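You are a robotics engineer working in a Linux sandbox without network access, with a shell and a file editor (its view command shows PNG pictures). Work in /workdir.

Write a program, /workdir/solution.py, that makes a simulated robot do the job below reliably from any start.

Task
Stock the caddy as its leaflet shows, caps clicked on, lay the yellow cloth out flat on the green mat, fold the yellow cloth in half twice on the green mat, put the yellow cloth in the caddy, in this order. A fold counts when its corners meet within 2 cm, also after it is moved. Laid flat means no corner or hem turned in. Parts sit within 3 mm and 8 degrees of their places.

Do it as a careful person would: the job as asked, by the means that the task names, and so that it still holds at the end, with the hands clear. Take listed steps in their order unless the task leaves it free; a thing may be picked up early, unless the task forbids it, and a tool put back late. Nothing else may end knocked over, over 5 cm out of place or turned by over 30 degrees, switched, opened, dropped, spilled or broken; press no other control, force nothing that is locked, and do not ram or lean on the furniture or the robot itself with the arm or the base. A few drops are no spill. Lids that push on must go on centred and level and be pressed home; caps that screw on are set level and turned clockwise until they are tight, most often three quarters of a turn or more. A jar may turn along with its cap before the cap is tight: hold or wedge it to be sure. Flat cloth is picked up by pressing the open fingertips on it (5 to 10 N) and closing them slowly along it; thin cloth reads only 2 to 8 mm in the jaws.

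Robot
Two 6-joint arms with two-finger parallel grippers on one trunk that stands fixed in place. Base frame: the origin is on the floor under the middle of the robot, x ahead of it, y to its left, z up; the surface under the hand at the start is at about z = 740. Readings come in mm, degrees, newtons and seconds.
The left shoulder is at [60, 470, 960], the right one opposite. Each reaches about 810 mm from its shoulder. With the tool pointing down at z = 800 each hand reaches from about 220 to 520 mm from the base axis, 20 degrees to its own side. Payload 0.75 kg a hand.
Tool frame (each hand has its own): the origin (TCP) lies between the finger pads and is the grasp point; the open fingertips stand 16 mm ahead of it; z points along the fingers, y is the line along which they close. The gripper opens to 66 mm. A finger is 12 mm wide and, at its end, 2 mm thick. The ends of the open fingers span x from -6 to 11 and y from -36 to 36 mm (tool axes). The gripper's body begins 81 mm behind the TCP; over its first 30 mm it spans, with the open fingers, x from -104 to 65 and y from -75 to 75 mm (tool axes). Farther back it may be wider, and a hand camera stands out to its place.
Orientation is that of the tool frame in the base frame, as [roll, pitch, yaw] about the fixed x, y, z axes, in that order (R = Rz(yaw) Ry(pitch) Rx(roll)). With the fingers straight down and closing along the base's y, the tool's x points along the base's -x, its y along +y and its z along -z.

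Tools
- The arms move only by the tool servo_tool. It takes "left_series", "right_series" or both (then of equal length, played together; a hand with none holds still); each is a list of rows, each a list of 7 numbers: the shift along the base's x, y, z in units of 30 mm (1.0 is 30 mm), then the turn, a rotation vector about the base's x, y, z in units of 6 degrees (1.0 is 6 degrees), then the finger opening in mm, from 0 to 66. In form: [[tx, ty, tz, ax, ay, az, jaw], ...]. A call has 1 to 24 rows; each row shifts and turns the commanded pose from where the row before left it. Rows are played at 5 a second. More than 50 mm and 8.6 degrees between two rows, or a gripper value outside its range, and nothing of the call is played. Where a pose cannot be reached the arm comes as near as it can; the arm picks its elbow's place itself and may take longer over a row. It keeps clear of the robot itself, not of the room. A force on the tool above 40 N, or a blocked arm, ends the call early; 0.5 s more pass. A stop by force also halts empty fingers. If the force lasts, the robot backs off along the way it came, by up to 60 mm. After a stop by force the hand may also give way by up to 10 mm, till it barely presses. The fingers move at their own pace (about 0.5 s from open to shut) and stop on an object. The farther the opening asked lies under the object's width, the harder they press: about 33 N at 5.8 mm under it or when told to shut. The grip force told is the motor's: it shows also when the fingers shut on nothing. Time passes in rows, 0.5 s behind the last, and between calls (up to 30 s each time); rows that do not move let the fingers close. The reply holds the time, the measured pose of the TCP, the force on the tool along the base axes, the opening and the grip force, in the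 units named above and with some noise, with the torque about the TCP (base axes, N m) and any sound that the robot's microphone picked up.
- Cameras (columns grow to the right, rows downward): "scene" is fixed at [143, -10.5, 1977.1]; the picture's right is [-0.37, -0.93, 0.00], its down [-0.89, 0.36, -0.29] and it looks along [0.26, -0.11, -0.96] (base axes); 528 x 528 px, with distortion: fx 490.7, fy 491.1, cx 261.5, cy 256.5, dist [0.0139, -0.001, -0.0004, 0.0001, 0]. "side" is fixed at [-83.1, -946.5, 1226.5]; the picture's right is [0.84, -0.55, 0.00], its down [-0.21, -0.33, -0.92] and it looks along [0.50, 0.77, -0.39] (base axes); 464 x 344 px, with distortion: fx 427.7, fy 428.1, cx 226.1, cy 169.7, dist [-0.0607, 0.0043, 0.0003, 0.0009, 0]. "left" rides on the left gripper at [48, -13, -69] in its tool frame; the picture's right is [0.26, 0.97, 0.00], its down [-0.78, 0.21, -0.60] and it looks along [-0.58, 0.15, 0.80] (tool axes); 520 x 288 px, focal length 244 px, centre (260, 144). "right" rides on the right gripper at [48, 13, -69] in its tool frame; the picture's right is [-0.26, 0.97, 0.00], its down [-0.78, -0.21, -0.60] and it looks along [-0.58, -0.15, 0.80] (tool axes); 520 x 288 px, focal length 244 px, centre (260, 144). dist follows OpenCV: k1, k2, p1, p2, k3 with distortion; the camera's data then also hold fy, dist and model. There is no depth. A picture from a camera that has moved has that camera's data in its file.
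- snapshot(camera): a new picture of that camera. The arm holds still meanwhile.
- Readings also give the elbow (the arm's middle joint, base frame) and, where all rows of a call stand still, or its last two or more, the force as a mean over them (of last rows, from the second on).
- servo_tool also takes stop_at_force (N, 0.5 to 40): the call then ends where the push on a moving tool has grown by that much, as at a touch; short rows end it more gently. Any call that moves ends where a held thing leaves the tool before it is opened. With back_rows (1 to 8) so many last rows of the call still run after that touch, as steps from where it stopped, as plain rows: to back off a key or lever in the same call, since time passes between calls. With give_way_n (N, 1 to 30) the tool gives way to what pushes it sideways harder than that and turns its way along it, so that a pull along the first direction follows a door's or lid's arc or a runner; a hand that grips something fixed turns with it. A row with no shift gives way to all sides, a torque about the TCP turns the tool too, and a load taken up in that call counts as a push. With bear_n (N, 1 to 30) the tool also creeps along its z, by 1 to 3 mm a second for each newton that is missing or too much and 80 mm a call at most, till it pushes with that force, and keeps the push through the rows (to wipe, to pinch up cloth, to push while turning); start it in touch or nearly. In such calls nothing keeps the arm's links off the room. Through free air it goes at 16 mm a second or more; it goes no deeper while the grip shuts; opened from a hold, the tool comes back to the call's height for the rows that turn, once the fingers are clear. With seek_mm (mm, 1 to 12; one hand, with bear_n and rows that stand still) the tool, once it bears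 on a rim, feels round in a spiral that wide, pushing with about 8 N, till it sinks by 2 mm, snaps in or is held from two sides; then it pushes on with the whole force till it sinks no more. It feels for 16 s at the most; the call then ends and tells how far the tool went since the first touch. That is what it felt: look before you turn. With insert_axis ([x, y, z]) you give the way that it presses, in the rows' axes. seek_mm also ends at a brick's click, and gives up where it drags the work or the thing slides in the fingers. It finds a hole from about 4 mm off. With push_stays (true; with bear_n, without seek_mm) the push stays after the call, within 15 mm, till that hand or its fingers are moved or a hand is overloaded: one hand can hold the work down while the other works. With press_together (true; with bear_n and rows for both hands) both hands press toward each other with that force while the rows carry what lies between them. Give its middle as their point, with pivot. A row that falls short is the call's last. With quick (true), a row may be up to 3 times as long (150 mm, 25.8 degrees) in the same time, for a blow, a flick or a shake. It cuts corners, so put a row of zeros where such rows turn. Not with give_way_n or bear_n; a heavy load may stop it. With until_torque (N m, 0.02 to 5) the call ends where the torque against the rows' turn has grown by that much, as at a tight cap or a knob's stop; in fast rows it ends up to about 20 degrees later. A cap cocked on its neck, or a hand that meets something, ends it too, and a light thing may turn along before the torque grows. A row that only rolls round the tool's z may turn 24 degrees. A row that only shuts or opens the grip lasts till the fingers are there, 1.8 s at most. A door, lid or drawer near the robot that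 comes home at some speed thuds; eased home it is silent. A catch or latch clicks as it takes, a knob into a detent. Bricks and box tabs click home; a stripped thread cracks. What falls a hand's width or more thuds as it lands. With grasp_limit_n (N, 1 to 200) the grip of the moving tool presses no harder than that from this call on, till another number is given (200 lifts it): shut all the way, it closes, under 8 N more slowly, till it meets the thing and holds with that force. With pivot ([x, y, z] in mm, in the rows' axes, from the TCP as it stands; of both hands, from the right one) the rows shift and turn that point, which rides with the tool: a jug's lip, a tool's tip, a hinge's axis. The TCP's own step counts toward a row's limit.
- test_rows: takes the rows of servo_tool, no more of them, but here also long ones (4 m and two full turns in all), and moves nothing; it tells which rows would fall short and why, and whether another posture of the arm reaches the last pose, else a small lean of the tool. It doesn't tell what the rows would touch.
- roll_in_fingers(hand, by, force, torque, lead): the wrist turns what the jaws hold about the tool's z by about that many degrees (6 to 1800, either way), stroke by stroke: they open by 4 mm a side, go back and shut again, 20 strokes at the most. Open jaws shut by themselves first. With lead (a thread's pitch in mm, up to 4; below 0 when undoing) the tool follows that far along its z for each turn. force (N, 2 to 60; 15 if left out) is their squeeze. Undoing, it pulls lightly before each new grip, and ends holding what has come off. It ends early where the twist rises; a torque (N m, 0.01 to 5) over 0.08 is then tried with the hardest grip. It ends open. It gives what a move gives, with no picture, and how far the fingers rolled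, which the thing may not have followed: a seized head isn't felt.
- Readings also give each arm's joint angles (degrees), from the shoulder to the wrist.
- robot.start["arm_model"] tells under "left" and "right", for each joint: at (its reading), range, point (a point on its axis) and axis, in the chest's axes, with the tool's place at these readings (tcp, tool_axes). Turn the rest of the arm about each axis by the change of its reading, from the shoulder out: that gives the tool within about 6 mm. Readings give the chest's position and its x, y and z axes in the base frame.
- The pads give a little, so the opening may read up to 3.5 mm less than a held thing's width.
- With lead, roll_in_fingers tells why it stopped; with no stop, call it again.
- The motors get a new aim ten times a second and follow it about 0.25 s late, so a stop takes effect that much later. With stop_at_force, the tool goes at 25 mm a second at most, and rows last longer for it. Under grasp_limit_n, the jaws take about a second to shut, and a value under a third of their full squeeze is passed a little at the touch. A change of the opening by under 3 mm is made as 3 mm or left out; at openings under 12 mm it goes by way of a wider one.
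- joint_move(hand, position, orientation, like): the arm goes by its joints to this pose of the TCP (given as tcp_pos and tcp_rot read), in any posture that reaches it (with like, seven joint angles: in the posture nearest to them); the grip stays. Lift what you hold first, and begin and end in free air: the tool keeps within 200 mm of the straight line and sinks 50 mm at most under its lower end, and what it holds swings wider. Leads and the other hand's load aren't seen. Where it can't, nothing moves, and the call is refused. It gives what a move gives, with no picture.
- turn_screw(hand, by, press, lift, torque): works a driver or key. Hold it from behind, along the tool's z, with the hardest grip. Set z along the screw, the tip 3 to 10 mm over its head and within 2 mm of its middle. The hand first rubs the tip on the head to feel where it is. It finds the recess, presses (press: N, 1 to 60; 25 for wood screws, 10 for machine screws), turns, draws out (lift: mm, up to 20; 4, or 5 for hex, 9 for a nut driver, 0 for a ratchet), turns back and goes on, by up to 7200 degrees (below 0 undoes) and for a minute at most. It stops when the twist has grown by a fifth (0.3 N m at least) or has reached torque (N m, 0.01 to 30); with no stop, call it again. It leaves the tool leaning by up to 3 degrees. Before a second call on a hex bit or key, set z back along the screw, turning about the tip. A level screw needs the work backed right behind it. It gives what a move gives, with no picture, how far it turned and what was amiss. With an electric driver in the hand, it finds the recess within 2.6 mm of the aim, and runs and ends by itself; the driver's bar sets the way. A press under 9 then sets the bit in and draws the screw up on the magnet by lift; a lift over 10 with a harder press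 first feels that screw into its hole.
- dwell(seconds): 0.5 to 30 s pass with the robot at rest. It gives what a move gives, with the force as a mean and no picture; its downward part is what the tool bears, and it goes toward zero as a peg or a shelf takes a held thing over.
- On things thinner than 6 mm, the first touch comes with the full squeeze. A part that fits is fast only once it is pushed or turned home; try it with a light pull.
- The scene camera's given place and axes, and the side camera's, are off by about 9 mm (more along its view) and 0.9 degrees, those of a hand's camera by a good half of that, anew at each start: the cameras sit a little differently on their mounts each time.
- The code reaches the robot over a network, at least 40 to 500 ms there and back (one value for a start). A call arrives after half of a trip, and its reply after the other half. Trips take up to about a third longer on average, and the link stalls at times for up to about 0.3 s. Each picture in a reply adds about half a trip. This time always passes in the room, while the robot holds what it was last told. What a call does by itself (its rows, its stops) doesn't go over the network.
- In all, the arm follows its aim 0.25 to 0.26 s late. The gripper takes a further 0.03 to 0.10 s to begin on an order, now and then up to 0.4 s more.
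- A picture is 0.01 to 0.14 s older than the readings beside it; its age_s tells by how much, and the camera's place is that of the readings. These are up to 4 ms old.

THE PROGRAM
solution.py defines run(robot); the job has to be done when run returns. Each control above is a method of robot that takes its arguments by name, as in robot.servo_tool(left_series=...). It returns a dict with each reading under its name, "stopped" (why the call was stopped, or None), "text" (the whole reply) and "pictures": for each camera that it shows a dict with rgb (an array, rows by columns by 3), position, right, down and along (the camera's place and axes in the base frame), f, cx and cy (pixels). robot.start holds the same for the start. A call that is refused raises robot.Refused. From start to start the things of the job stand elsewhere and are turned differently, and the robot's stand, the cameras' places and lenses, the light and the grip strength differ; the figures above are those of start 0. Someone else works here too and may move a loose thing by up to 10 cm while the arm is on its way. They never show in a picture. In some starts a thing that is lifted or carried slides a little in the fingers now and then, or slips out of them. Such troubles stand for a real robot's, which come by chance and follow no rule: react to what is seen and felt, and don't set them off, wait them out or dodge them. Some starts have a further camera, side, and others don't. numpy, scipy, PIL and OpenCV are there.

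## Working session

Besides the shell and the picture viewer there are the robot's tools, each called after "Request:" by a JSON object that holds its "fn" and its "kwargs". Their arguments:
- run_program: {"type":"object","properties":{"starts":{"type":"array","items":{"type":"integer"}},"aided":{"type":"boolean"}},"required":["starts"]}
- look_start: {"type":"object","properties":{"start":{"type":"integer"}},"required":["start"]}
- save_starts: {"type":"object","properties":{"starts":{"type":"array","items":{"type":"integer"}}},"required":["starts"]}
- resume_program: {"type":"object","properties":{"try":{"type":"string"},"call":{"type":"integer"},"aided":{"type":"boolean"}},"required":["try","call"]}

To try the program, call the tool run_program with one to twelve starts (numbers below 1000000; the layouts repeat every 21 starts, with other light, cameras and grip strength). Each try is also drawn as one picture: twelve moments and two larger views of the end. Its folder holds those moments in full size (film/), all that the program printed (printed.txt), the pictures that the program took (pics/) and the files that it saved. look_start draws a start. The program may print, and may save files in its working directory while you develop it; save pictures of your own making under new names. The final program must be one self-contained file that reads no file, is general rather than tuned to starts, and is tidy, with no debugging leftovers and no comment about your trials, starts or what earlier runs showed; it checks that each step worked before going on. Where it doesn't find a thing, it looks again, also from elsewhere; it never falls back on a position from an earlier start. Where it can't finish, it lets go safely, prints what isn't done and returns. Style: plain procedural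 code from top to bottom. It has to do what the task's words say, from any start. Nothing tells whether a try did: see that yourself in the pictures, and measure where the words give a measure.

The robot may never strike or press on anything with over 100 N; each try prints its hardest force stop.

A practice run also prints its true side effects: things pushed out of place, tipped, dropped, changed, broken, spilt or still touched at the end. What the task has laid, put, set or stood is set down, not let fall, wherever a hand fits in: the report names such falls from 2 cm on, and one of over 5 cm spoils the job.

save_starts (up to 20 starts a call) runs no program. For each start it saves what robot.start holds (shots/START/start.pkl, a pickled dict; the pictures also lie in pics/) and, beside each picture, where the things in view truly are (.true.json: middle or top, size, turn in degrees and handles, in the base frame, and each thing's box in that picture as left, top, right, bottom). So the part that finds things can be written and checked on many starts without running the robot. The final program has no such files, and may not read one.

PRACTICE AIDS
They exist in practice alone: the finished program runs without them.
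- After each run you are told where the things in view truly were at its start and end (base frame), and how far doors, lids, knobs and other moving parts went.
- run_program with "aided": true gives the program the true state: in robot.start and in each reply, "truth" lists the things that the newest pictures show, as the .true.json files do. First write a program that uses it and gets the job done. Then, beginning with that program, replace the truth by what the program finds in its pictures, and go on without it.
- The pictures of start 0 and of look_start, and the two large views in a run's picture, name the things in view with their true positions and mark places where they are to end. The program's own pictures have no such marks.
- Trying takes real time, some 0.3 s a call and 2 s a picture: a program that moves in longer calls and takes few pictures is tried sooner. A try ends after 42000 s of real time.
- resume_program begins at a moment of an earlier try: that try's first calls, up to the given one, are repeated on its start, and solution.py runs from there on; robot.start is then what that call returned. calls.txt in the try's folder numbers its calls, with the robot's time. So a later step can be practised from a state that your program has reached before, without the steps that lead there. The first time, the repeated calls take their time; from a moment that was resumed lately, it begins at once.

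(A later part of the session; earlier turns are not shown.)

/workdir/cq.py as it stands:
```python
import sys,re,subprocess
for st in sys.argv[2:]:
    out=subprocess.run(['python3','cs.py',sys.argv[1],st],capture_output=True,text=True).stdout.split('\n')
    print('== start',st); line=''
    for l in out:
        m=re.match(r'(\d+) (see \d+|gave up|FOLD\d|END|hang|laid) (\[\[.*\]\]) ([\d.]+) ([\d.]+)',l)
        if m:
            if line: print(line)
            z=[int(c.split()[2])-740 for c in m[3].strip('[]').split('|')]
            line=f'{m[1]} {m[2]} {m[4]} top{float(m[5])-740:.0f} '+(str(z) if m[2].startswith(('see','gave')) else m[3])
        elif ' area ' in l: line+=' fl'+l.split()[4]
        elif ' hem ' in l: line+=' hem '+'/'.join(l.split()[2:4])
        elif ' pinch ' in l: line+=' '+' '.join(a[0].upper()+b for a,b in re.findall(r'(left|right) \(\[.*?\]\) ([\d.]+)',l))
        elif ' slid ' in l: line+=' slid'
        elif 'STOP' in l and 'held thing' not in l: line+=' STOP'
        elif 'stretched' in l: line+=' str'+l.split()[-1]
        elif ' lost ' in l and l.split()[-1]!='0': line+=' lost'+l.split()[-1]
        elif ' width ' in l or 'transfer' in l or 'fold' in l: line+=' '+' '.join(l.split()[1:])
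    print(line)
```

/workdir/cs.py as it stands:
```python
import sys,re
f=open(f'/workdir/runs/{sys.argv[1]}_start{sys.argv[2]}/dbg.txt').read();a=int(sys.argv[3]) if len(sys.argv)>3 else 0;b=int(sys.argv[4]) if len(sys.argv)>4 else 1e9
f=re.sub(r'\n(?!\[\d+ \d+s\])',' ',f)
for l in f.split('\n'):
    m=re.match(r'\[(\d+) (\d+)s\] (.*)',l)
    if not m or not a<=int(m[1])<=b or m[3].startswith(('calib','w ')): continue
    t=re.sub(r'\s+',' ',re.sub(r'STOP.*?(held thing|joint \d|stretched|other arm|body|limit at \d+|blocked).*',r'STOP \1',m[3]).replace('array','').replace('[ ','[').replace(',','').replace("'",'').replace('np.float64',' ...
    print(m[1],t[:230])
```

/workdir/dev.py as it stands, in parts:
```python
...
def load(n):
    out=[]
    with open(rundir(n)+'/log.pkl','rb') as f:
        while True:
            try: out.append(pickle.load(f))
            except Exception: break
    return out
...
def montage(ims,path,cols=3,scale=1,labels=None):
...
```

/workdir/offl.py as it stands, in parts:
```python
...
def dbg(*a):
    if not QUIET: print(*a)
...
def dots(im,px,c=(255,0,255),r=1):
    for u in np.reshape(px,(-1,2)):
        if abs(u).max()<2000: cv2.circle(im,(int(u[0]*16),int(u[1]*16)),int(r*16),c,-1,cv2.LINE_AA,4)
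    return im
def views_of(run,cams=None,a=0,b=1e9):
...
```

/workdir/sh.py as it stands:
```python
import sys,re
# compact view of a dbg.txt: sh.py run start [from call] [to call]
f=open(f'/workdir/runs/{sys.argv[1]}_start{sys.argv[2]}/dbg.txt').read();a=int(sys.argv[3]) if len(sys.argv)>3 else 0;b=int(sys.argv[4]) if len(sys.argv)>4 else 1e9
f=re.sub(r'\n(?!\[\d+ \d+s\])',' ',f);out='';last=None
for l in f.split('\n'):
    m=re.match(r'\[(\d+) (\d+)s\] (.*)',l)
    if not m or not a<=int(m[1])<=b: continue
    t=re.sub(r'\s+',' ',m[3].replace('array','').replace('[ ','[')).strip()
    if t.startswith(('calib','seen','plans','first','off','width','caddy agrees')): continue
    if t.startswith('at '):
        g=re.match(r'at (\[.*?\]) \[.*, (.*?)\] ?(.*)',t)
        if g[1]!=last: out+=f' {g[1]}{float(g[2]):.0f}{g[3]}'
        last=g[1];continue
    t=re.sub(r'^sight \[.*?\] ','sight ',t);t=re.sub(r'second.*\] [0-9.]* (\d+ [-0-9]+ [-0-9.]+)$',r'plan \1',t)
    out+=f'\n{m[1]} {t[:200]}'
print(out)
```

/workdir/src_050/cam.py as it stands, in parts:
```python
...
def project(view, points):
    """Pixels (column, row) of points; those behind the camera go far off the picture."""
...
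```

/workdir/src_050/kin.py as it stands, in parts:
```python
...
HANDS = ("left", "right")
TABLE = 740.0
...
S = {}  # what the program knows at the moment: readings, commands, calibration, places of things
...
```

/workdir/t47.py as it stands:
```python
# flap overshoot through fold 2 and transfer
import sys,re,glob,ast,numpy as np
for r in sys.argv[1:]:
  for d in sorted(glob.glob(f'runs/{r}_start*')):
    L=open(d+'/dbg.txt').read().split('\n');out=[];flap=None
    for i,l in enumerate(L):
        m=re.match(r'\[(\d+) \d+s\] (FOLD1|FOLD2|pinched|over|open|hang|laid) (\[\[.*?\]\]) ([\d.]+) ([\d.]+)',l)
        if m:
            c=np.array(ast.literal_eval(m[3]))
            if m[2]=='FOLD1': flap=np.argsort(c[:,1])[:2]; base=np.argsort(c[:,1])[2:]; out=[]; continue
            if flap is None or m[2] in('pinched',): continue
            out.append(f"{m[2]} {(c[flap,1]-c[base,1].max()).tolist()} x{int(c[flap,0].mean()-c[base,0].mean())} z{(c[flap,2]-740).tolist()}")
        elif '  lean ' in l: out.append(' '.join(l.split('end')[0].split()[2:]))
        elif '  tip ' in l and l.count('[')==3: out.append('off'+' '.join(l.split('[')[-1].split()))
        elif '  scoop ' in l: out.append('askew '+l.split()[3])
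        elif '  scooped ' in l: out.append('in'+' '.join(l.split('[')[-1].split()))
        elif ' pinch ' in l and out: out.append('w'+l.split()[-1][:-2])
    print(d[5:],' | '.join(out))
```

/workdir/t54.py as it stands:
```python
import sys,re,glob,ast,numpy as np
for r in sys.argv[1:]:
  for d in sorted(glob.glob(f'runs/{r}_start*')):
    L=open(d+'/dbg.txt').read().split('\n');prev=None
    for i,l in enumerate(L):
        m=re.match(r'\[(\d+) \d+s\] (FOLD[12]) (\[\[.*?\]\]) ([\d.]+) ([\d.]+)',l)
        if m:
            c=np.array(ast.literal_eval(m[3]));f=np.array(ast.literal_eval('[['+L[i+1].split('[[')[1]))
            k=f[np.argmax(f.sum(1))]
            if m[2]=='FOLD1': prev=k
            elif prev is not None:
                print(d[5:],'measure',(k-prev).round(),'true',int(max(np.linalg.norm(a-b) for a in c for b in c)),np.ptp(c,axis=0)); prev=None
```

```bash
cd /workdir && cat runs/03[2]_*/dbg.txt runs/053_*/dbg.txt | grep " first " | awk '{print $4, $NF}' | sort | awk '{a[$1]=a[$1]" "$2} END{for(k in a) print k, a[k]}'; for s in 43 46 47 48 49 54 56 57 58 61; do echo "== $s $(grep -c '  press' runs/053_start$s/dbg.txt)"; grep "  press\|DONE lid\|DONE cap\|] caddy \[" runs/053_start$s/dbg.txt | sed 's/array//g; s/  */ /g' | cut -c1-130; done
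```

```text
cap  0.81 0.85 0.92 0.92 0.95 0.95 0.97 0.97 0.97 1.0 1.0 1.0 1.0 1.0 1.0 1.0 1.0 1.0 1.0 1.0 1.0 1.0 1.0 1.0 1.0 1.0 1.0 1.0 1.0
lid  0.4 0.51 0.52 0.54 0.57 0.6 0.63 0.88 0.88 0.89 0.9 0.9 0.92 0.92 0.92 0.93 0.94 0.95 0.95 0.95 0.95 0.95 0.97 0.97 0.97 0.97 0.97 1.0 1.0 1.0 1.0
puffer  0.96 0.96 0.96 0.96 0.96 0.97 0.97 0.97 0.97 0.97 0.98 0.98 0.98 0.98 0.98 0.98 0.98 0.99 1.0 1.0 1.0 1.0 1.0
tube  0.0 0.06 0.14 0.18 0.39 0.42 0.87 0.89 0.9 0.9 0.9 0.91 0.91 0.92 0.93 0.93 0.94 0.95 0.96 0.98 0.98 0.98 0.99 0.99 0.99 1.0 1.0 1.0
brush  0.75 0.76 0.77 0.79 0.8 0.81 0.85 0.87 0.87 0.88 0.91 0.91 0.91 0.92 0.92 0.92 0.93 0.93 0.93 0.93 0.93 0.94 0.96 0.97
bottle  0.2 0.24 0.25 0.27 0.3 0.33 0.33 0.33 0.34 0.35 0.36 0.36 0.37 0.4 0.63 0.63 0.66 0.67 0.67 0.77 0.83 0.84 0.86 0.86 0.87 0.87 0.88 0.9 0.92 0.92 0.93 0.93 0.98 0.99
== 43 6
[191 252s] press 12 [-0.4 -0.1 -0.5] [-5.5, -1.4, 15.0] (([ 0.5, -1.7]), 1.0, 1)
[192 254s] press 19 [-3.4 -2.3 -8.4] [2.0, -0.1, 17.7] (([-2.5, -2.7]), 1.0, 2)
[199 261s] press 12 [-1. -0.6 4.2] [8.4, 2.9, 12.7] (([-0.5, 0.3]), 1.0, 1)
[200 263s] press 19 [-2.9 -2.6 3. ] [11.1, 3.2, 19.1] snap (([-1.5, -0.7]), 0.0, 3)
[204 270s] DONE lid (([0.5, 1.3]), 0.0, 0)
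[229 303s] press 12 [-0.5 -0.4 -0.4] [2.6, 0.3, 14.3] (([-1.5, -0.5]), 1.0, 2)
[230 304s] press 19 [-0.7 -1.3 -1.7] [-0.3, -0.4, 19.9] snap (([-1.5, -0.5]), 0.0, 2)
[234 311s] DONE cap (([-0.5, 1.5]), 0.0, 0)
== 46 3
[213 320s] press 12 [-4.8 0.4 2.9] [6.6, 1.3, 11.7] (([-0.5, 1.3]), 1.0, 5)
[214 321s] press 19 [-5.8 0.1 2.2] [-2.9, -0.6, 17.5] snap (([-1.5, 1.3]), 0.0, 3)
[218 329s] DONE lid (([0.5, 1.3]), 0.0, 0)
[263 397s] press 12 [-2.4 -2.6 3.8] [-3.9, -2.0, 18.4] snap (([-0.5, 0.5]), 0.0, 1)
[267 404s] DONE cap (([0.5, 0.5]), 0.0, 0)
== 47 4
[189 250s] press 12 [ 0.8 -0.1 -1.2] [7.4, 2.1, 14.7] (([-0.5, 1.3]), 1.0, 1)
[190 252s] press 19 [ 0.3 -1. -2.4] [12.2, 3.5, 20.1] snap (([-0.5, 0.3]), 0.0, 1)
[194 259s] DONE lid (([1.5, 1.3]), 0.0, 0)
[221 295s] press 12 [-1.2 -1.1 -0.6] [0.0, -0.4, 18.4] (([-0.5, 0.5]), 1.0, 0)
[222 296s] press 19 [-1.8 -1.8 -1.8] [-4.3, -0.9, 21.3] snap (([-1.5, -0.5]), 0.0, 1)
[226 303s] DONE cap (([0.5, 0.5]), 0.0, 0)
== 48 5
[189 287s] press 12 [-0.5 -0.3 -0.2] [12.3, 4.9, 7.1] (([-3.5, 0.3]), 2.0, 0)
[190 289s] press 19 [-1.3 -1.3 -0.9] [16.8, 5.7, 12.6] (([-4.5, -0.7]), 1.0, 1)
[191 290s] press 26 [-1.9 -2.4 -1.3] [-0.9, 0.3, 15.5] (([-4.5, -1.7]), 1.0, 3)
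[192 292s] press 32 [-1.4 -3.8 -2.8] [10.0, 2.3, 21.4] snap (([-4.5, -3.7]), 0.0, 5)
[196 300s] DONE lid (([1.5, 0.3]), 0.0, 0)
[223 340s] press 12 [-0.3 -0.1 -1. ] [-2.3, -1.2, 14.0] snap (([-0.5, -0.5]), 0.0, 0)
[227 348s] DONE cap (([0.5, 0.5]), 0.0, 0)
== 49 3
[249 313s] press 12 [-3. -0.8 3.3] [-7.1, -3.0, 10.1] (([-0.5, 0.3]), 1.0, 1)
[250 314s] press 19 [-3.8 -1.4 2.1] [5.7, 1.8, 17.3] snap (([-1.5, -0.7]), 0.0, 2)
[254 321s] DONE lid (([0.5, 0.3]), 0.0, 0)
[285 359s] press 12 [-2.4 -2.1 3. ] [8.3, 3.3, 13.0] snap (([ 0.5, -0.5]), 0.0, 1)
[289 366s] DONE cap (([ 0.5, -0.5]), 0.0, 0)
== 54 3
[209 260s] press 12 [-0.3 -0.2 -0.6] [7.8, 3.3, 16.7] (([-0.5, 2.3]), 1.0, 1)
[210 262s] press 19 [-1.5 -1.2 -2.5] [-3.8, -1.6, 20.0] snap (([-1.5, 1.3]), 0.0, 1)
[214 269s] DONE lid (([0.5, 1.3]), 0.0, 0)
[240 300s] press 12 [ 0.6 -0.3 -1.2] [8.3, 3.8, 14.8] snap (([-0.5, 1.5]), 0.0, 0)
[244 308s] DONE cap (([-0.5, 1.5]), 0.0, 0)
== 56 3
[244 300s] caddy [ 493.8 -257.3 0. ] -> [ 475. -274.8 -3. ]
[329 407s] press 12 [-2.8 -0.5 2. ] [-4.4, -1.7, 14.3] (([ 1.5, -3.7]), 1.0, 1)
[330 408s] press 19 [-4.3 -0.9 0.6] [11.3, 5.1, 20.6] snap (([ 0.5, -4.7]), 0.0, 1)
[334 416s] DONE lid (([ 1.5, -4.7]), 0.0, 0)
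[380 470s] press 12 [-0.9 -0.8 3. ] [2.3, 1.4, 16.8] snap (([ 3.5, -4.5]), 0.0, 0)
[384 478s] DONE cap (([ 4.5, -4.5]), 0.0, 0)
== 57 3
[232 338s] press 12 [-0.8 -0.2 -0.4] [10.3, 4.2, 17.0] (([-0.5, -1.7]), 1.0, 0)
[233 340s] press 19 [-2.1 -1.4 -4.2] [6.5, 1.7, 19.2] snap (([-1.5, -1.7]), 0.0, 2)
[237 348s] DONE lid (([ 0.5, -0.7]), 0.0, 0)
[263 385s] press 12 [-0.7 -0.5 -1.1] [6.0, 4.0, 15.6] snap (([-0.5, -0.5]), 0.0, 0)
[267 393s] DONE cap (([0.5, 0.5]), 0.0, 0)
== 58 8
[215 284s] press 12 [-3.2 -1.8 2.1] [7.5, 2.8, 14.4] (([0.5, 1.3]), 1.0, 6)
[216 286s] press 19 [-4.7 -2.1 1.6] [2.7, 0.5, 19.3] (([-0.5, 0.3]), 1.0, 8)
[217 287s] press 26 [-5.2 -2. 0.9] [12.1, 4.9, 27.3] (([-1.5, 0.3]), 1.0, 8)
[218 288s] press 32 [-6.3 -2.2 0.6] [3.4, 0.2, 31.5] (([-2.5, 0.3]), 0.0, 9)
[242 315s] press 12 [-3.7 0.8 2.2] [8.2, 2.0, 11.8] (([0.5, 1.3]), 1.0, 4)
[243 316s] press 19 [-6.6 0.4 1. ] [-7.2, -2.9, 17.9] snap (([-2.5, 0.3]), 0.0, 5)
[247 324s] DONE lid (([1.5, 0.3]), 0.0, 0)
[280 366s] press 12 [-3.3 -0.4 3.4] [1.8, 1.4, 12.1] (([ 0.5, -0.5]), 1.0, 4)
[281 367s] press 19 [-4. -0.5 2.9] [10.4, 5.1, 19.6] snap (([-1.5, -0.5]), 0.0, 1)
[285 374s] DONE cap (([0.5, 0.5]), 0.0, 0)
== 61 3
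[214 292s] press 12 [-1.9 2.5 3.2] [2.5, 1.1, 13.9] snap (([-1.5, 1.3]), 0.0, 1)
[218 300s] DONE lid (([0.5, 0.3]), 0.0, 0)
[252 344s] press 12 [-2.4 0. 4.2] [-2.4, -0.4, 15.8] (([-1.5, 0.5]), 1.0, 5)
[253 345s] press 19 [-2.4 -0.1 3.7] [12.3, 4.3, 25.7] snap (([-2.5, -0.5]), 0.0, 3)
[257 353s] DONE cap (([-0.5, 0.5]), 0.0, 0)
```

```bash
cd /workdir && python3 - <<'E'
from dev import *
L=load('runs/053_start56');last=None
for n,name,kw,rep in L:
    for t in rep.get('truth') or []:
        if t['name']=='white cleaning caddy':
            c=np.array(t['centre'][:2])
            if last is None or abs(c-last).max()>2: print(n,name,c,rep.get('right_contact_force'));last=c
E
python3 sh.py 053 56 130 300 | cut -c1-330
```

```text
0 start [ 500. -260.] [0.5, -0.7, 0.5]
123 servo_tool [ 496. -260.] [3.9, 0.3, -7.1]
152 servo_tool [ 479. -279.] [-12.1, -2.4, 10.1]

133 sight 0.69 [349, 61] [60, 64] brush EST [-2.2 -9. 42.8] 2 TRUE (([-2.5, -9. ]), 36.0, 0) [-6.1 -8.7 20.8]0 [-5.1 -2.1 7.1]6 [-1.1 -0.2 3.3]2 [-1.7 0. -5.4]0 [-0.5 -0.7 -14.8]0 [ 1.5 0.4 -14.9]10 [ 1.9 0.7 -15.2]15 [-1.1 0.3 -1.8]-7
144 sight 0.64 [343, 51] [63, 69] brush EST [-7.3 -7.1 41.2] 2 TRUE (([-7.5, -8. ]), 34.0, 3) [-8.2 -5.1 19.2]1 [-8.2 -3.1 19.2]1 [-3.9 -2.6 8. ]3 [0.6 -2. 7.6]7 [2. 0.1 7.3]9 [-0.2 1.4 6.9]9 [3.6 5.1 5.7]21 [6.3 17.1 1.5]23 [6.4 15.1 1.5]23 [1.7 16.1 1.9]3
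155 sight 0.55 [108, 7] [52, 66] brush EST [-9.9 -37.8 24.8] 11 TRUE (([ 5.5, -20. ]), 23.0, 23) [-29.3 -37.4 3.7]11 [-35.3 -37.1 4.8]-5
160 sight 0.68 [112, 9] [69, 71] brush EST [-7.8 -8.2 32.7] 8 TRUE (([7.5, 10. ]), 33.0, 13) [-12.8 -10.6 11.1]2
164 sight 0.67 [119, 19] [60, 74] brush EST [-5.9 -6.8 37.9] 0 TRUE (([8.5, 11. ]), 38.0, 5) [-7.6 -4.4 15.9]2 [-7.6 -6.4 15.9]2 [-4.6 -2.1 5.6]2 [-2.6 -1.2 2.7]2 [-0.3 -0.7 2.7]2 [-3.1 -1.1 0.4]-2 [2.5 1.3 0.3]6 [2.6 1.5 0.1]10 [2.7 3.5 0.2]10 [-3.3 1.8 4.3]-8
175 sight 0.55 [122, 9] [62, 69] brush EST [-10.6 -5.3 40.5] 2 TRUE (([4.5, 13. ]), 41.0, 6) [-11. -2.3 18.5]2 [-13. -2.3 18.5]2 [-4.2 -2.3 6.6]3 [-2.9 0. 1.1]3 [1.3 0.6 0.3]6 [2.9 0.8 0.2]9 [4.9 0.8 0.2]9 [-1.5 0.8 1.6]-7
184 sight 0.65 [119, 25] [59, 78] brush EST [-3.5 -10.1 41.4] 1 TRUE (([10.5, 8. ]), 42.0, 5) [-6.2 -8.8 19.4]1 [-4.2 -8.8 19.4]1 [-5.3 -0.9 6. ]4 [-0.3 -0.1 2.2]2 [-3.4 -0.9 0.3]-2 [-3.7 -1. 0.4]-5 [2.4 0.8 0.1]3 [3. 1.1 0.2]5 [1. 1.1 0.2]5 [-4.5 0.2 7.3]-7
195 sight 0.63 [112, 10] [59, 80] brush EST [-10. -4.9 40.2] 1 TRUE (([3.5, 14. ]), 41.0, 4) [-10.7 -1.4 18.2]2 [-11.7 2.1 18.2]2 [-4.1 0. 6.3]1 [-2.3 -0.5 1.8]3 [2.8 -0. 0. ]5 [2.7 -0.3 0. ]7 [3.7 -3.8 0. ]7 [-2.3 -5.8 1.8]-6
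204 sight 0.63 [112, 17] [62, 73] brush EST [-6.5 -5.4 44.7] 1 TRUE (([7.5, 13. ]), 45.0, 4) [-6.8 -2.7 22.8]2 [-7.8 -6.2 22.8]2 [-2.9 -2.9 8.5]3 [-3. -3.6 0.4]6 [-3.1 -3.6 0.3]1 [-3.3 -3.4 0.4]-4 [1. -1. 0.3]6 [2.2 -0.4 0.3]9
232 plan 20 101 90.00992851861865
244 caddy [493.8 -257.3 0. ] -> [475. -274.8 -3. ] [-17.7 -7.2 88.7]-1
250 sight 0.71 [332, 86] [50, 130] brush EST [-12. -4.1 33.9] 1 TRUE (([-13.5, -8. ]), 34.0, 0) [-13. -1.1 11.9]1 [-4.2 -2.2 4.6]0 [-1.9 0.2 2.2]1 [-0. -1. -2.3]3 [1.2 -1.6 -4. ]3 [-0.2 -1.8 -13.9]4 [-0.5 -1.4 -21.3]4
261 sight 0.63 [330, 117] [29, 106] brush EST [-0.7 -1. -0. ] 3 TRUE (([-1.5, -5. ]), 0.0, 0)
264 DONE brush (([-1.5, -5. ]), 0.0, 0)
271 plan 20 64 45 [-41.9 -17. 102.9]0
283 sight 0.74 [374, 45] [46, 43] puffer EST [-10.8 -9.7 33.7] 2 TRUE (([-14.5, -12.7]), 32.0, 1) [-11. -7.1 11.7]1 [-4. 0.2 5.1]2 [-2.2 -0.3 2.2]2 [0.8 0.1 -5.4]2 [ 0.2 0.1 -11.7]0 [ 0.5 0.1 -20.4]5
293 sight 0.4 [352, 42] [13, 25] puffer EST [1.2 0.8 -1.1] 1 TRUE (([-2.5, -2.7]), 0.0, 2)
296 DONE puffer (([-3.5, -4.7]), 0.0, 0)
```

```bash
cd /workdir && sed -i "s/f=np.array(ast.literal_eval('\[\['+L\[i+1\].split('\[\[')\[1\]))/f=np.array(ast.literal_eval('[['+L[i+1].split('[[')[1].split(']]')[0]+']]'))/" t54.py && python3 t54.py 053; python3 t47.py 053 | cut -c1-250; for s in 43 57 61; do echo == $s; grep -B2 -A0 "FOLD1" runs/053_start$s/dbg.txt | cut -c1-150 | tail -1;  grep -A1 " see " runs/053_start$s/dbg.txt | tail -2 | cut -c1-200; done
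```

```text
053_start43 measure [-4.  7.] true 40 [40 12  4]
053_start46 measure [-1.  8.] true 13 [ 4 13 10]
053_start47 measure [1. 3.] true 9 [7 8 4]
053_start48 measure [3. 5.] true 8 [7 6 5]
053_start49 measure [-10.  11.] true 17 [14 11 11]
053_start50 measure [-1.  7.] true 13 [ 8  6 13]
053_start54 measure [-3.  8.] true 14 [ 2 14  4]
053_start56 measure [1. 3.] true 17 [16  8  3]
053_start57 measure [-5.  9.] true 28 [16 25  8]
053_start58 measure [-5. 15.] true 21 [15 16 17]
053_start61 measure [-6. 27.] true 29 [13 27  7]
053_start61 measure [ 0. 10.] true 28 [15 23 11]
053_start42 
053_start43 lean 0 tip [-4.3 34.9 0. ] | over [4, -4] x-33 z[8, 6] | off-1.8 -0.8 19.9] | open [4, -5] x-32 z[4, 4] | FOLD2 [6, -6] x-30 z[3, 4] | askew 0 | in2.7 7. 1. ] | w9.4 | hang [-1, -9] x-24 z[5, 5] | laid [5, -4] x-21 z[13, 8] | FOLD2 [4, -4
053_start46 lean 0 tip [ 2.6 32.6 0. ] | over [-42, -25] x-7 z[39, 46] | off1. -1.1 21.1] | open [3, 11] x-1 z[13, 2] | FOLD2 [3, 11] x-1 z[11, 3] | askew 0 | in3.8 7.6 1.9] | w4.4 | hang [-4, 3] x0 z[11, 4] | laid [-5, 1] x0 z[19, 8] | FOLD2 [-7, 1]
053_start47 lean 0 tip [ 1.9 33.3 0. ] | over [-25, -20] x-1 z[45, 44] | off-0.4 0.1 20.2] | open [-5, 3] x5 z[7, 8] | FOLD2 [-5, 3] x5 z[5, 4] | askew 0 | in-0.3 7.7 -0.7] | w10.4 | hang [-14, -1] x4 z[4, 4] | laid [-18, -1] x3 z[8, 11] | FOLD2 [-18
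053_start48 lean 0 tip [ 5.4 37.1 0. ] | over [-45, -31] x-3 z[38, 46] | off0.4 0.8 19.8] | open [2, 5] x5 z[10, 2] | FOLD2 [2, 5] x5 z[7, 2] | askew 0 | in1.5 8.5 -2.2] | w4.8 | hang [-3, 1] x6 z[6, 4] | laid [-3, 0] x5 z[11, 8] | FOLD2 [-4, 0] x5 z
053_start49 lean 0 tip [ 3.5 36.5 0. ] | over [-22, -25] x0 z[30, 35] | off0.1 -0.3 19.9] | open [6, -6] x1 z[9, 15] | FOLD2 [8, -1] x-5 z[8, 12] | askew 0 | in0.5 9. -0.3] | w11.0 | hang [5, -13] x-4 z[10, 6] | laid [5, -14] x-5 z[16, 19] | FOLD2 [6
053_start50 lean 0 tip [ 3. 33.8 0. ] | over [-31, -22] x-18 z[51, 46] | off1.7 -1. 20.6] | open [4, 4] x-6 z[11, 14] | FOLD2 [3, 4] x-4 z[9, 14] | askew 0 | in0.9 9.6 -0.5] | w5.1 | hang [-3, -1] x-3 z[8, 12] | laid [-8, -3] x0 z[13, 16] | FOLD2 [-7
053_start54 lean 0 tip [ 2.5 36. 0. ] | over [-52, 1] x-19 z[41, 16] | off2. 0.1 19.8] | open [1, 7] x-4 z[21, 5] | FOLD2 [1, 10] x1 z[5, 2] | askew 0 | in-0.9 9.2 0.3] | w4.1 | hang [-6, 3] x0 z[6, 2] | laid [-7, 3] x1 z[10, 7] | FOLD2 [-8, 2] x1 z[
053_start56 lean 0 tip [ 3.4 36.7 0. ] | over [-58, -55] x-3 z[32, 35] | off-0.8 -0.3 21.6] | open [-7, 0] x11 z[11, 2] | FOLD2 [-6, 0] x11 z[4, 2] | askew 0 | in0.3 9.4 -2.4] | w4.4 | hang [-10, -4] x12 z[4, 2] | laid [-13, -5] x11 z[8, 5] | FOLD2 [
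053_start57 lean 0 tip [ 2.8 34.8 0. ] | over [-33, -28] x0 z[38, 42] | off0.7 0.5 19.9] | open [-1, 7] x4 z[12, 13] | FOLD2 [3, 9] x2 z[10, 10] | askew 0 | in5.1 6.5 0.5] | w4.6 | hang [-6, 1] x4 z[10, 10] | laid [-7, 0] x5 z[16, 16] | FOLD2 [-7, -1
053_start58 lean 0 tip [ 0.8 34.2 0. ] | over [-23, 6] x-12 z[34, 31] | off-0.5 -0.3 19.7] | open [3, 15] x-7 z[21, 13] | FOLD2 [4, 16] x-11 z[18, 8] | askew 0 | in3.8 7.9 0.8] | w9.2 | hang [-3, 11] x-10 z[11, 9] | laid [-5, 9] x-10 z[20, 17] | FOLD
053_start61 lean 0 tip [ 3.6 35. 0. ] | over [-30, -40] x-29 z[48, 49] | off1.1 0.3 20.6] | open [2, 8] x2 z[17, 23] | FOLD2 [2, 10] x3 z[10, 12] | askew 0 | in8.9 4.4 2.6] | w4.4 | hang [-1, 5] x4 z[6, 5] | laid [2, 7] x4 z[14, 15] | FOLD2 [2, 7] x4
== 43
[786 1258s] FOLD1 [[423, -29, 744], [416, 261, 747], [419, 263, 748], [424, -19, 758]] 0.51 758.0 [65.5, 65.5]
[765 1224s] see 7 [[284, -111, 745], [301, 180, 741], [588, 169, 747], [576, -117, 751]] 0.98 752.0 [65.5, 65.5]
[765 1224s]   area 1.01 flaw 7.4 [300. 295. 287. 295.] 284.0 [2. 8. 5. 7.]
== 57
[584 968s] FOLD1 [[427, 264, 745], [423, -28, 742], [420, -32, 741], [409, 250, 748]] 0.5 752.0 [65.5, 65.5]
[563 930s] see 19 [[569, 207, 741], [581, -89, 741], [294, -107, 742], [288, 175, 741]] 1.0 749.0 [65.8, 65.8]
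[563 930s]   area 1.03 flaw 13.0 [293. 299. 296. 300.] 281.0 [ 5.  6.  3. 13.]
== 61
[899 1486s] FOLD1 [[420, 261, 748], [426, -24, 742], [422, -25, 741], [412, 252, 751]] 0.51 755.0 [65.5, 65.5]
[878 1450s] see 20 [[579, 132, 741], [578, -155, 741], [284, -155, 741], [290, 139, 741]] 0.98 748.0 [65.9, 65.5]
[878 1450s]   area 1.02 flaw 6.0 [295. 295. 292. 298.] 288.0 [6. 5. 4. 1.]
```

```bash
cd /workdir && python3 cq.py 053 43 57 61 | cut -c1-150; cat kc.py | head -20
```

```text
== start 43
 width 32.0 20.6 width 22.6 20.5 width 13.3 20.9 width 35.1 19.6 width 24.6 21.0 width 20.7 20.9
240 see 0 0.27 top56 [1, 9, 1, 1] fl20.9 L10.5
259 see 1 0.25 top60 [1, 25, 5, 1] fl17.7 hem 107/True L10.9 R6.2 str144
280 see 2 0.22 top77 [51, 29, 20, 2] fl17.1 hem 148/True lost4 L9.8 R4.3 str182
303 see 3 0.38 top42 [2, 19, 7, 1] fl34.9 hem 74/True L2.7 R2.3 str233
324 see 4 0.51 top56 [1, 56, 1, 3] fl53.1 hem 58/True L0.0 R6.2 L8.6 fold: dropped [0.0 3.1]
357 see 5 0.44 top42 [1, 42, 1, 1] fl56.6 L2.7
376 see 6 0.43 top46 [1, 6, 3, 1] fl33.9 hem 44/True L5.9 R10.9 str230 fold: dropped [3.9 0.0]
404 see 7 0.17 top59 [12, 1, 1, 26] fl19.7 L3.5
423 see 8 0.34 top39 [4, 1, 10, 7] fl64.7 hem 71/True L11.3 R3.5 str222
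447 see 9 0.68 top37 [3, 1, 1, 1] fl18.6 hem 105/True STOP L3.1 R0.0 STOP R2.7 str162
479 see 10 0.66 top43 [15, 1, 6, 1] fl23.3 hem 70/True L3.5 R10.1 str180
500 see 11 0.79 top27 [1, 1, 1, 10] fl20.3 slid
512 see 12 0.9 top22 [5, 1, 5, 9] fl35.4 slid
524 see 13 0.9 top21 [3, 1, 4, 11] fl13.0 slid
536 see 14 0.9 top21 [5, 1, 5, 9] fl24.9 hem 9/True L2.7 R2.3 str256
557 see 15 0.8 top30 [1, 1, 6, 14] fl15.8 slid
569 see 16 0.95 top14 [2, 1, 4, 14] fl12.9 slid
581 see 17 0.99 top15 [1, 1, 5, 15] fl15.4 slid
593 see 18 0.98 top15 [1, 1, 5, 15] fl14.2 slid
605 see 19 0.99 top15 [3, 1, 5, 15] fl11.6 L9.4 R11.7
632 see 0 0.29 top56 [2, 7, 18, 14] fl50.6 L9.4
651 see 1 0.32 top44 [14, 1, 9, 13] fl45.2 hem 61/True L3.5 R5.5 str212
672 see 2 0.4 top33 [8, 18, 5, 14] fl39.3 hem 96/True L2.7 R3.9 str252
694 see 3 0.45 top30 [14, 1, 2, 11] fl46.1 hem 77/True L3.1 R2.3 str239
720 see 4 0.47 top46 [5, 1, 3, 12] fl70.5 hem 71/True L2.3 R8.2 str232
741 see 5 0.85 top30 [1, 1, 1, 13] fl9.3 slid
753 see 6 0.97 top13 [5, 1, 7, 13] fl8.8 slid
765 see 7 0.98 top12 [5, 1, 7, 11] fl7.4 L2.7 R2.7
786 FOLD1 0.51 top18 [[423 -29 744|416 261 747|419 263 748|424 -19 758]] fl9.5 L3.5
818 FOLD2 0.26 top24 [[397 271 743|417 263 745|419 265 747|379 259 744]] fl9.3 R9.4
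832 hang 0.21 top81 [[499 0 745|510 -1 744|513 1 746|475 -8 745]]
835 laid 0.24 top52 [[531 -197 753|542 -206 748|542 -202 751|510 -206 748]]
843 FOLD2 0.27 top25 [[528 -198 753|541 -205 748|542 -202 751|510 -206 748]] fl11.0
846 END 0.27 top25 [[528 -198 753|541 -205 748|542 -202 751|510 -206 748]]
== start 57
 width 32.2 22.1 width 22.6 18.7 width 13.0 22.3 width 33.6 27.4 width 24.6 29.2 width 20.6 29.5
273 see 0 0.27 top55 [1, 12, 1, 1] fl18.7 L4.3
292 see 1 0.25 top51 [1, 10, 1, 1] fl49.7 hem 150/True L22.9 R5.5 str176
314 see 2 0.28 top45 [1, 1, 6, 1] fl19.9 hem 93/True L8.4 R6.7 str317
340 see 3 0.49 top26 [1, 1, 3, 4] fl99.8 hem 53/True L2.0 R0.0 R10.4 str167
370 see 4 0.89 top22 [1, 1, 1, 1] fl47.1 slid
382 see 5 0.93 top19 [1, 3, 2, 2] fl36.5 slid
394 see 6 0.94 top16 [1, 2, 3, 2] fl40.6 slid
407 see 7 0.96 top13 [1, 5, 2, 2] fl33.0
412 see 8 0.96 top13 [1, 5, 2, 2] fl33.3 slid
424 see 9 0.97 top16 [1, 5, 3, 1] fl29.7 hem 85/True L2.3 R2.3 str226
445 see 10 0.86 top33 [1, 1, 1, 5] fl18.9 slid
457 see 11 0.96 top21 [1, 1, 1, 15] fl44.1 slid
470 see 12 0.98 top17 [1, 1, 1, 2] fl30.6 slid
482 see 13 0.98 top14 [1, 1, 1, 1] fl23.8 slid
494 see 14 0.98 top9 [1, 1, 1, 1] fl14.4 slid
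506 see 15 0.99 top11 [1, 1, 2, 1] fl28.7 hem 23/True L2.6 R2.9 str267
527 see 16 0.83 top29 [1, 1, 1, 1] fl26.9 slid
539 see 17 0.99 top12 [1, 1, 2, 1] fl21.7 slid
551 see 18 0.99 top14 [1, 1, 2, 1] fl17.4 slid
563 see 19 1.0 top9 [1, 1, 2, 1] fl13.0 L2.6 R2.6
584 FOLD1 0.5 top12 [[427 264 745|423 -28 742|420 -32 741|409 250 748]] fl7.9 L7.2
616 FOLD2 0.26 top22 [[426 265 742|421 274 750|419 268 750|410 249 743]] fl7.0 R4.6
630 hang 0.21 top84 [[536 -9 742|532 -8 750|531 -15 750|519 -25 742]]
633 laid 0.23 top52 [[554 -211 746|551 -211 756|550 -218 756|536 -226 747]]
641 FOLD2 0.26 top26 [[554 -211 746|551 -212 756|550 -218 756|536 -227 747]] fl6.2
644 END 0.26 top26 [[554 -211 746|551 -212 756|550 -218 756|536 -227 747]]
== start 61
 width 31.8 26.8 width 22.9 18.3 width 12.9 26.8 width 34.4 25.6 width 24.4 27.5 width 20.4 27.4
263 see 0 0.23 top66 [1, 36, 1, 27] fl30.1 L5.5
282 see 1 0.27 top47 [1, 6, 1, 1] fl22.3 hem 50/True STOP L4.1 R2.6 str133
304 see 2 0.53 top43 [4, 8, 1, 3] fl32.7 hem 69/True L2.2 R2.2 str198
325 see 3 0.75 top30 [4, 3, 1, 22] fl18.0 slid
337 see 4 0.79 top22 [4, 3, 1, 22] fl12.1 hem 48/True L2.6 R2.6 str270
359 see 5 0.88 top30 [1, 2, 1, 1] fl11.0 slid
371 see 6 0.98 top19 [1, 2, 1, 15] fl7.8 slid
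383 see 7 1.0 top18 [1, 2, 1, 18] fl7.2 L2.6 R2.6
404 FOLD1 0.5 top24 [[423 265 741|426 -28 741|426 -31 743|417 253 764]] fl7.4 L3.0
436 FOLD2 0.28 top29 [[423 265 741|414 268 748|416 288 743|427 261 748]] fl10.6 fold: AGAIN
441 see 0 0.28 top29 [1, 8, 3, 8] fl9.0 L10.7
460 see 1 0.31 top39 [12, 1, 1, 16] fl39.5 hem 60/True L5.9 R6.7 str220
481 see 2 0.27 top38 [1, 8, 12, 14] fl24.2 hem 128/True L2.6 R10.4 str312 fold: dropped [2.6 0.0]
514 see 3 0.38 top38 [1, 5, 1, 1] fl42.0 L3.3
533 see 4 0.29 top59 [1, 27, 2, 20] fl35.5 hem 90/True L11.5 R8.9 str324
566 see 5 0.27 top65 [11, 1, 5, 15] fl24.1 L12.2
585 see 6 0.39 top33 [25, 19, 18, 33] fl67.9 hem 60/True L3.0 R4.4 str204
606 see 7 0.31 top40 [23, 16, 1, 33] fl30.3 hem 79/True L11.1 R11.5 str323 fold: dropped [11.5 0.0]
643 see 8 0.23 top60 [16, 1, 25, 28] fl65.2 L3.0
662 see 9 0.39 top36 [4, 1, 20, 26] fl69.4 hem 101/True L10.4 R3.3 str183
684 see 10 0.46 top44 [4, 1, 16, 1] fl108.0 hem 51/True L5.9 R12.9 str215 fold: dropped [2.2 0.0]
711 see 11 0.45 top50 [1, 14, 50, 1] fl77.3 hem 56/True L13.3 R9.2 str340 fold: dropped [3.7 0.0]
744 see 12 0.31 top47 [3, 4, 33, 35] fl34.5 L3.7
763 see 13 0.33 top46 [1, 1, 1, 24] fl72.2 hem 105/True L14.4 R2.2 str169
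784 see 14 0.6 top33 [12, 1, 1, 1] fl23.6 hem 32/True L2.2 R2.6 str245
808 see 15 0.82 top30 [1, 1, 1, 1] fl13.9 slid
820 see 16 0.89 top21 [1, 1, 1, 1] fl16.0 slid
832 see 17 0.94 top15 [1, 1, 1, 1] fl7.5 slid
844 see 18 0.97 top14 [1, 1, 1, 1] fl7.9 hem 31/True L2.6 R2.6 str271
866 see 19 0.89 top28 [1, 1, 1, 1] fl7.7 slid
878 see 20 0.98 top8 [1, 1, 1, 1] fl6.0 L2.6 R2.6
899 FOLD1 0.51 top15 [[420 261 748|426 -24 742|422 -25 741|412 252 751]] fl8.2 L4.4
931 FOLD2 0.27 top24 [[420 263 741|424 273 752|412 265 750|409 250 743]] fl8.4 R4.4
945 hang 0.21 top87 [[535 -62 741|536 -57 745|529 -63 746|521 -76 742]]
948 laid 0.24 top54 [[556 -271 745|557 -264 755|550 -269 754|542 -284 747]]
956 FOLD2 0.26 top26 [[556 -270 745|557 -263 755|550 -268 754|542 -284 747]] fl5.4
959 END 0.26 top26 [[556 -270 745|557 -263 755|550 -268 754|542 -284 747]]
# kc.py RUN:START:from:to:corner ... : hand-camera close-ups of one true corner
from offl import *
import sys,os
ims=[];lab=[]
for spec in sys.argv[1:]:
    r,st,a,b,k=spec.split(':');V,K=views_of(f'runs/{r}_start{st}',['left','right'],int(a),int(b));got=[]
    for v in V:
        c=[t for t in v['truth'] or [] if t['name']=='yellow cloth']
        if not c: continue
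        q=from_caddy(np.array(c[0]['own_corners'])-at(K['c0'],TABLE),K.get('caddy0'))[int(k)];d=(q-v['t'])@v['R'][:,2];u=project(v,q)
        if d<50 or not(15<u[0]<505 and 15<u[1]<273) or not v['free'][int(u[1]),int(u[0])]: continue
        s=-110/(55*v['f'][0]/d);M=np.array([[s,0,110-u[0]*s],[0,s,110-u[1]*s]]);im=cv2.warpAffine(v['rgb'],M,(220,220),flags=cv2.INTER_CUBIC);dots(im,(110,110),(255,0,0),1.5)
        got.append((d,v['n'],im,f"{st} n{v['n']} {d:.0f}"))
    got=sorted(sorted(got,key=lambda g:g[0])[:int(os.environ.get('N',7))],key=lambda g:g[1])
    ims+=[g[2] for g in got];lab+=[g[3] for g in got]
montage(ims,'v/a.jpg',cols=7,labels=lab)
```

```bash
cd /workdir && cat > t61.py <<'E'
# pads after FOLD2 (mat and caddy) -> pads.pkl
from offl import *
import sys,re,ast
QUIET=True
out=[]
for run in sorted(glob.glob('runs/050_*')+glob.glob('runs/053_*')):
    D=open(run+'/dbg.txt').read().split('\n');ev=[]
    for i,l in enumerate(D):
        m=re.match(r'\[(\d+) \d+s\] (FOLD[12]) (\[\[.*?\]\]) ([\d.]+) ([\d.]+)',l)
        if m: ev.append((int(m[1]),m[2],np.array(ast.literal_eval(m[3]),float),np.array(ast.literal_eval('[['+D[i+1].split('[[')[1].split(']]')[0]+']]'))))
    if not ev: continue
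    V,K=views_of(run,None,ev[0][0]-8,1e9)
    for n,tag,c,f in ev:
        vs=[{k:x for k,x in v.items() if k not in('truth','raw')} for v in V if n-7<=v['n']<=n and v['name'] in HANDS]
        vs=[[v for v in vs if v['name']==h][-1] for h in HANDS if any(v['name']==h for v in vs)]
        out.append(dict(run=run[5:],n=n,tag=tag,c=c,f=f,views=vs,caddy=S['caddy'].copy(),gain=dict(S['gain'])))
pickle.dump(out,open('pads.pkl','wb'));print(len(out))
E
python3 t61.py; cat > t62.py <<'E'
from offl import *
import sys
P=pickle.load(open('pads.pkl','rb'));ims=[];lab=[]
for p in P:
    if p['tag']!='FOLD2' or p['run'] not in sys.argv[1:]: continue
    m=p['f'].mean(0);inc=abs(m[1]-p['caddy'][1])<100;z=TABLE+(12 if inc else 8)
    st=np.arange(100,-100,-0.8);G=np.dstack([*np.meshgrid(m[0]+st,m[1]+st,indexing='ij'),np.full((len(st),)*2,z)])
    for v in p['views']:
        im=cv2.remap(v['rgb'],project(v,G).astype(np.float32),None,cv2.INTER_CUBIC)
        for k,c in enumerate(p['c']):
            d=c-v['t'];q=v['t']+d*(z-v['t'][2])/d[2];dots(im,[(100-(q[1]-m[1]))/0.8,(100-(q[0]-m[0]))/0.8],(255,0,0),1.3)
        ims.append(im);lab.append(f"{p['run'][9:]} {v['name'][0]} {max(np.linalg.norm(a-b) for a in p['c'] for b in p['c']):.0f}")
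montage(ims,'v/a.jpg',cols=6,labels=lab)
E
python3 t62.py 053_start43 053_start47 053_start48 053_start57 053_start49 050_start6
```

```text
71
```

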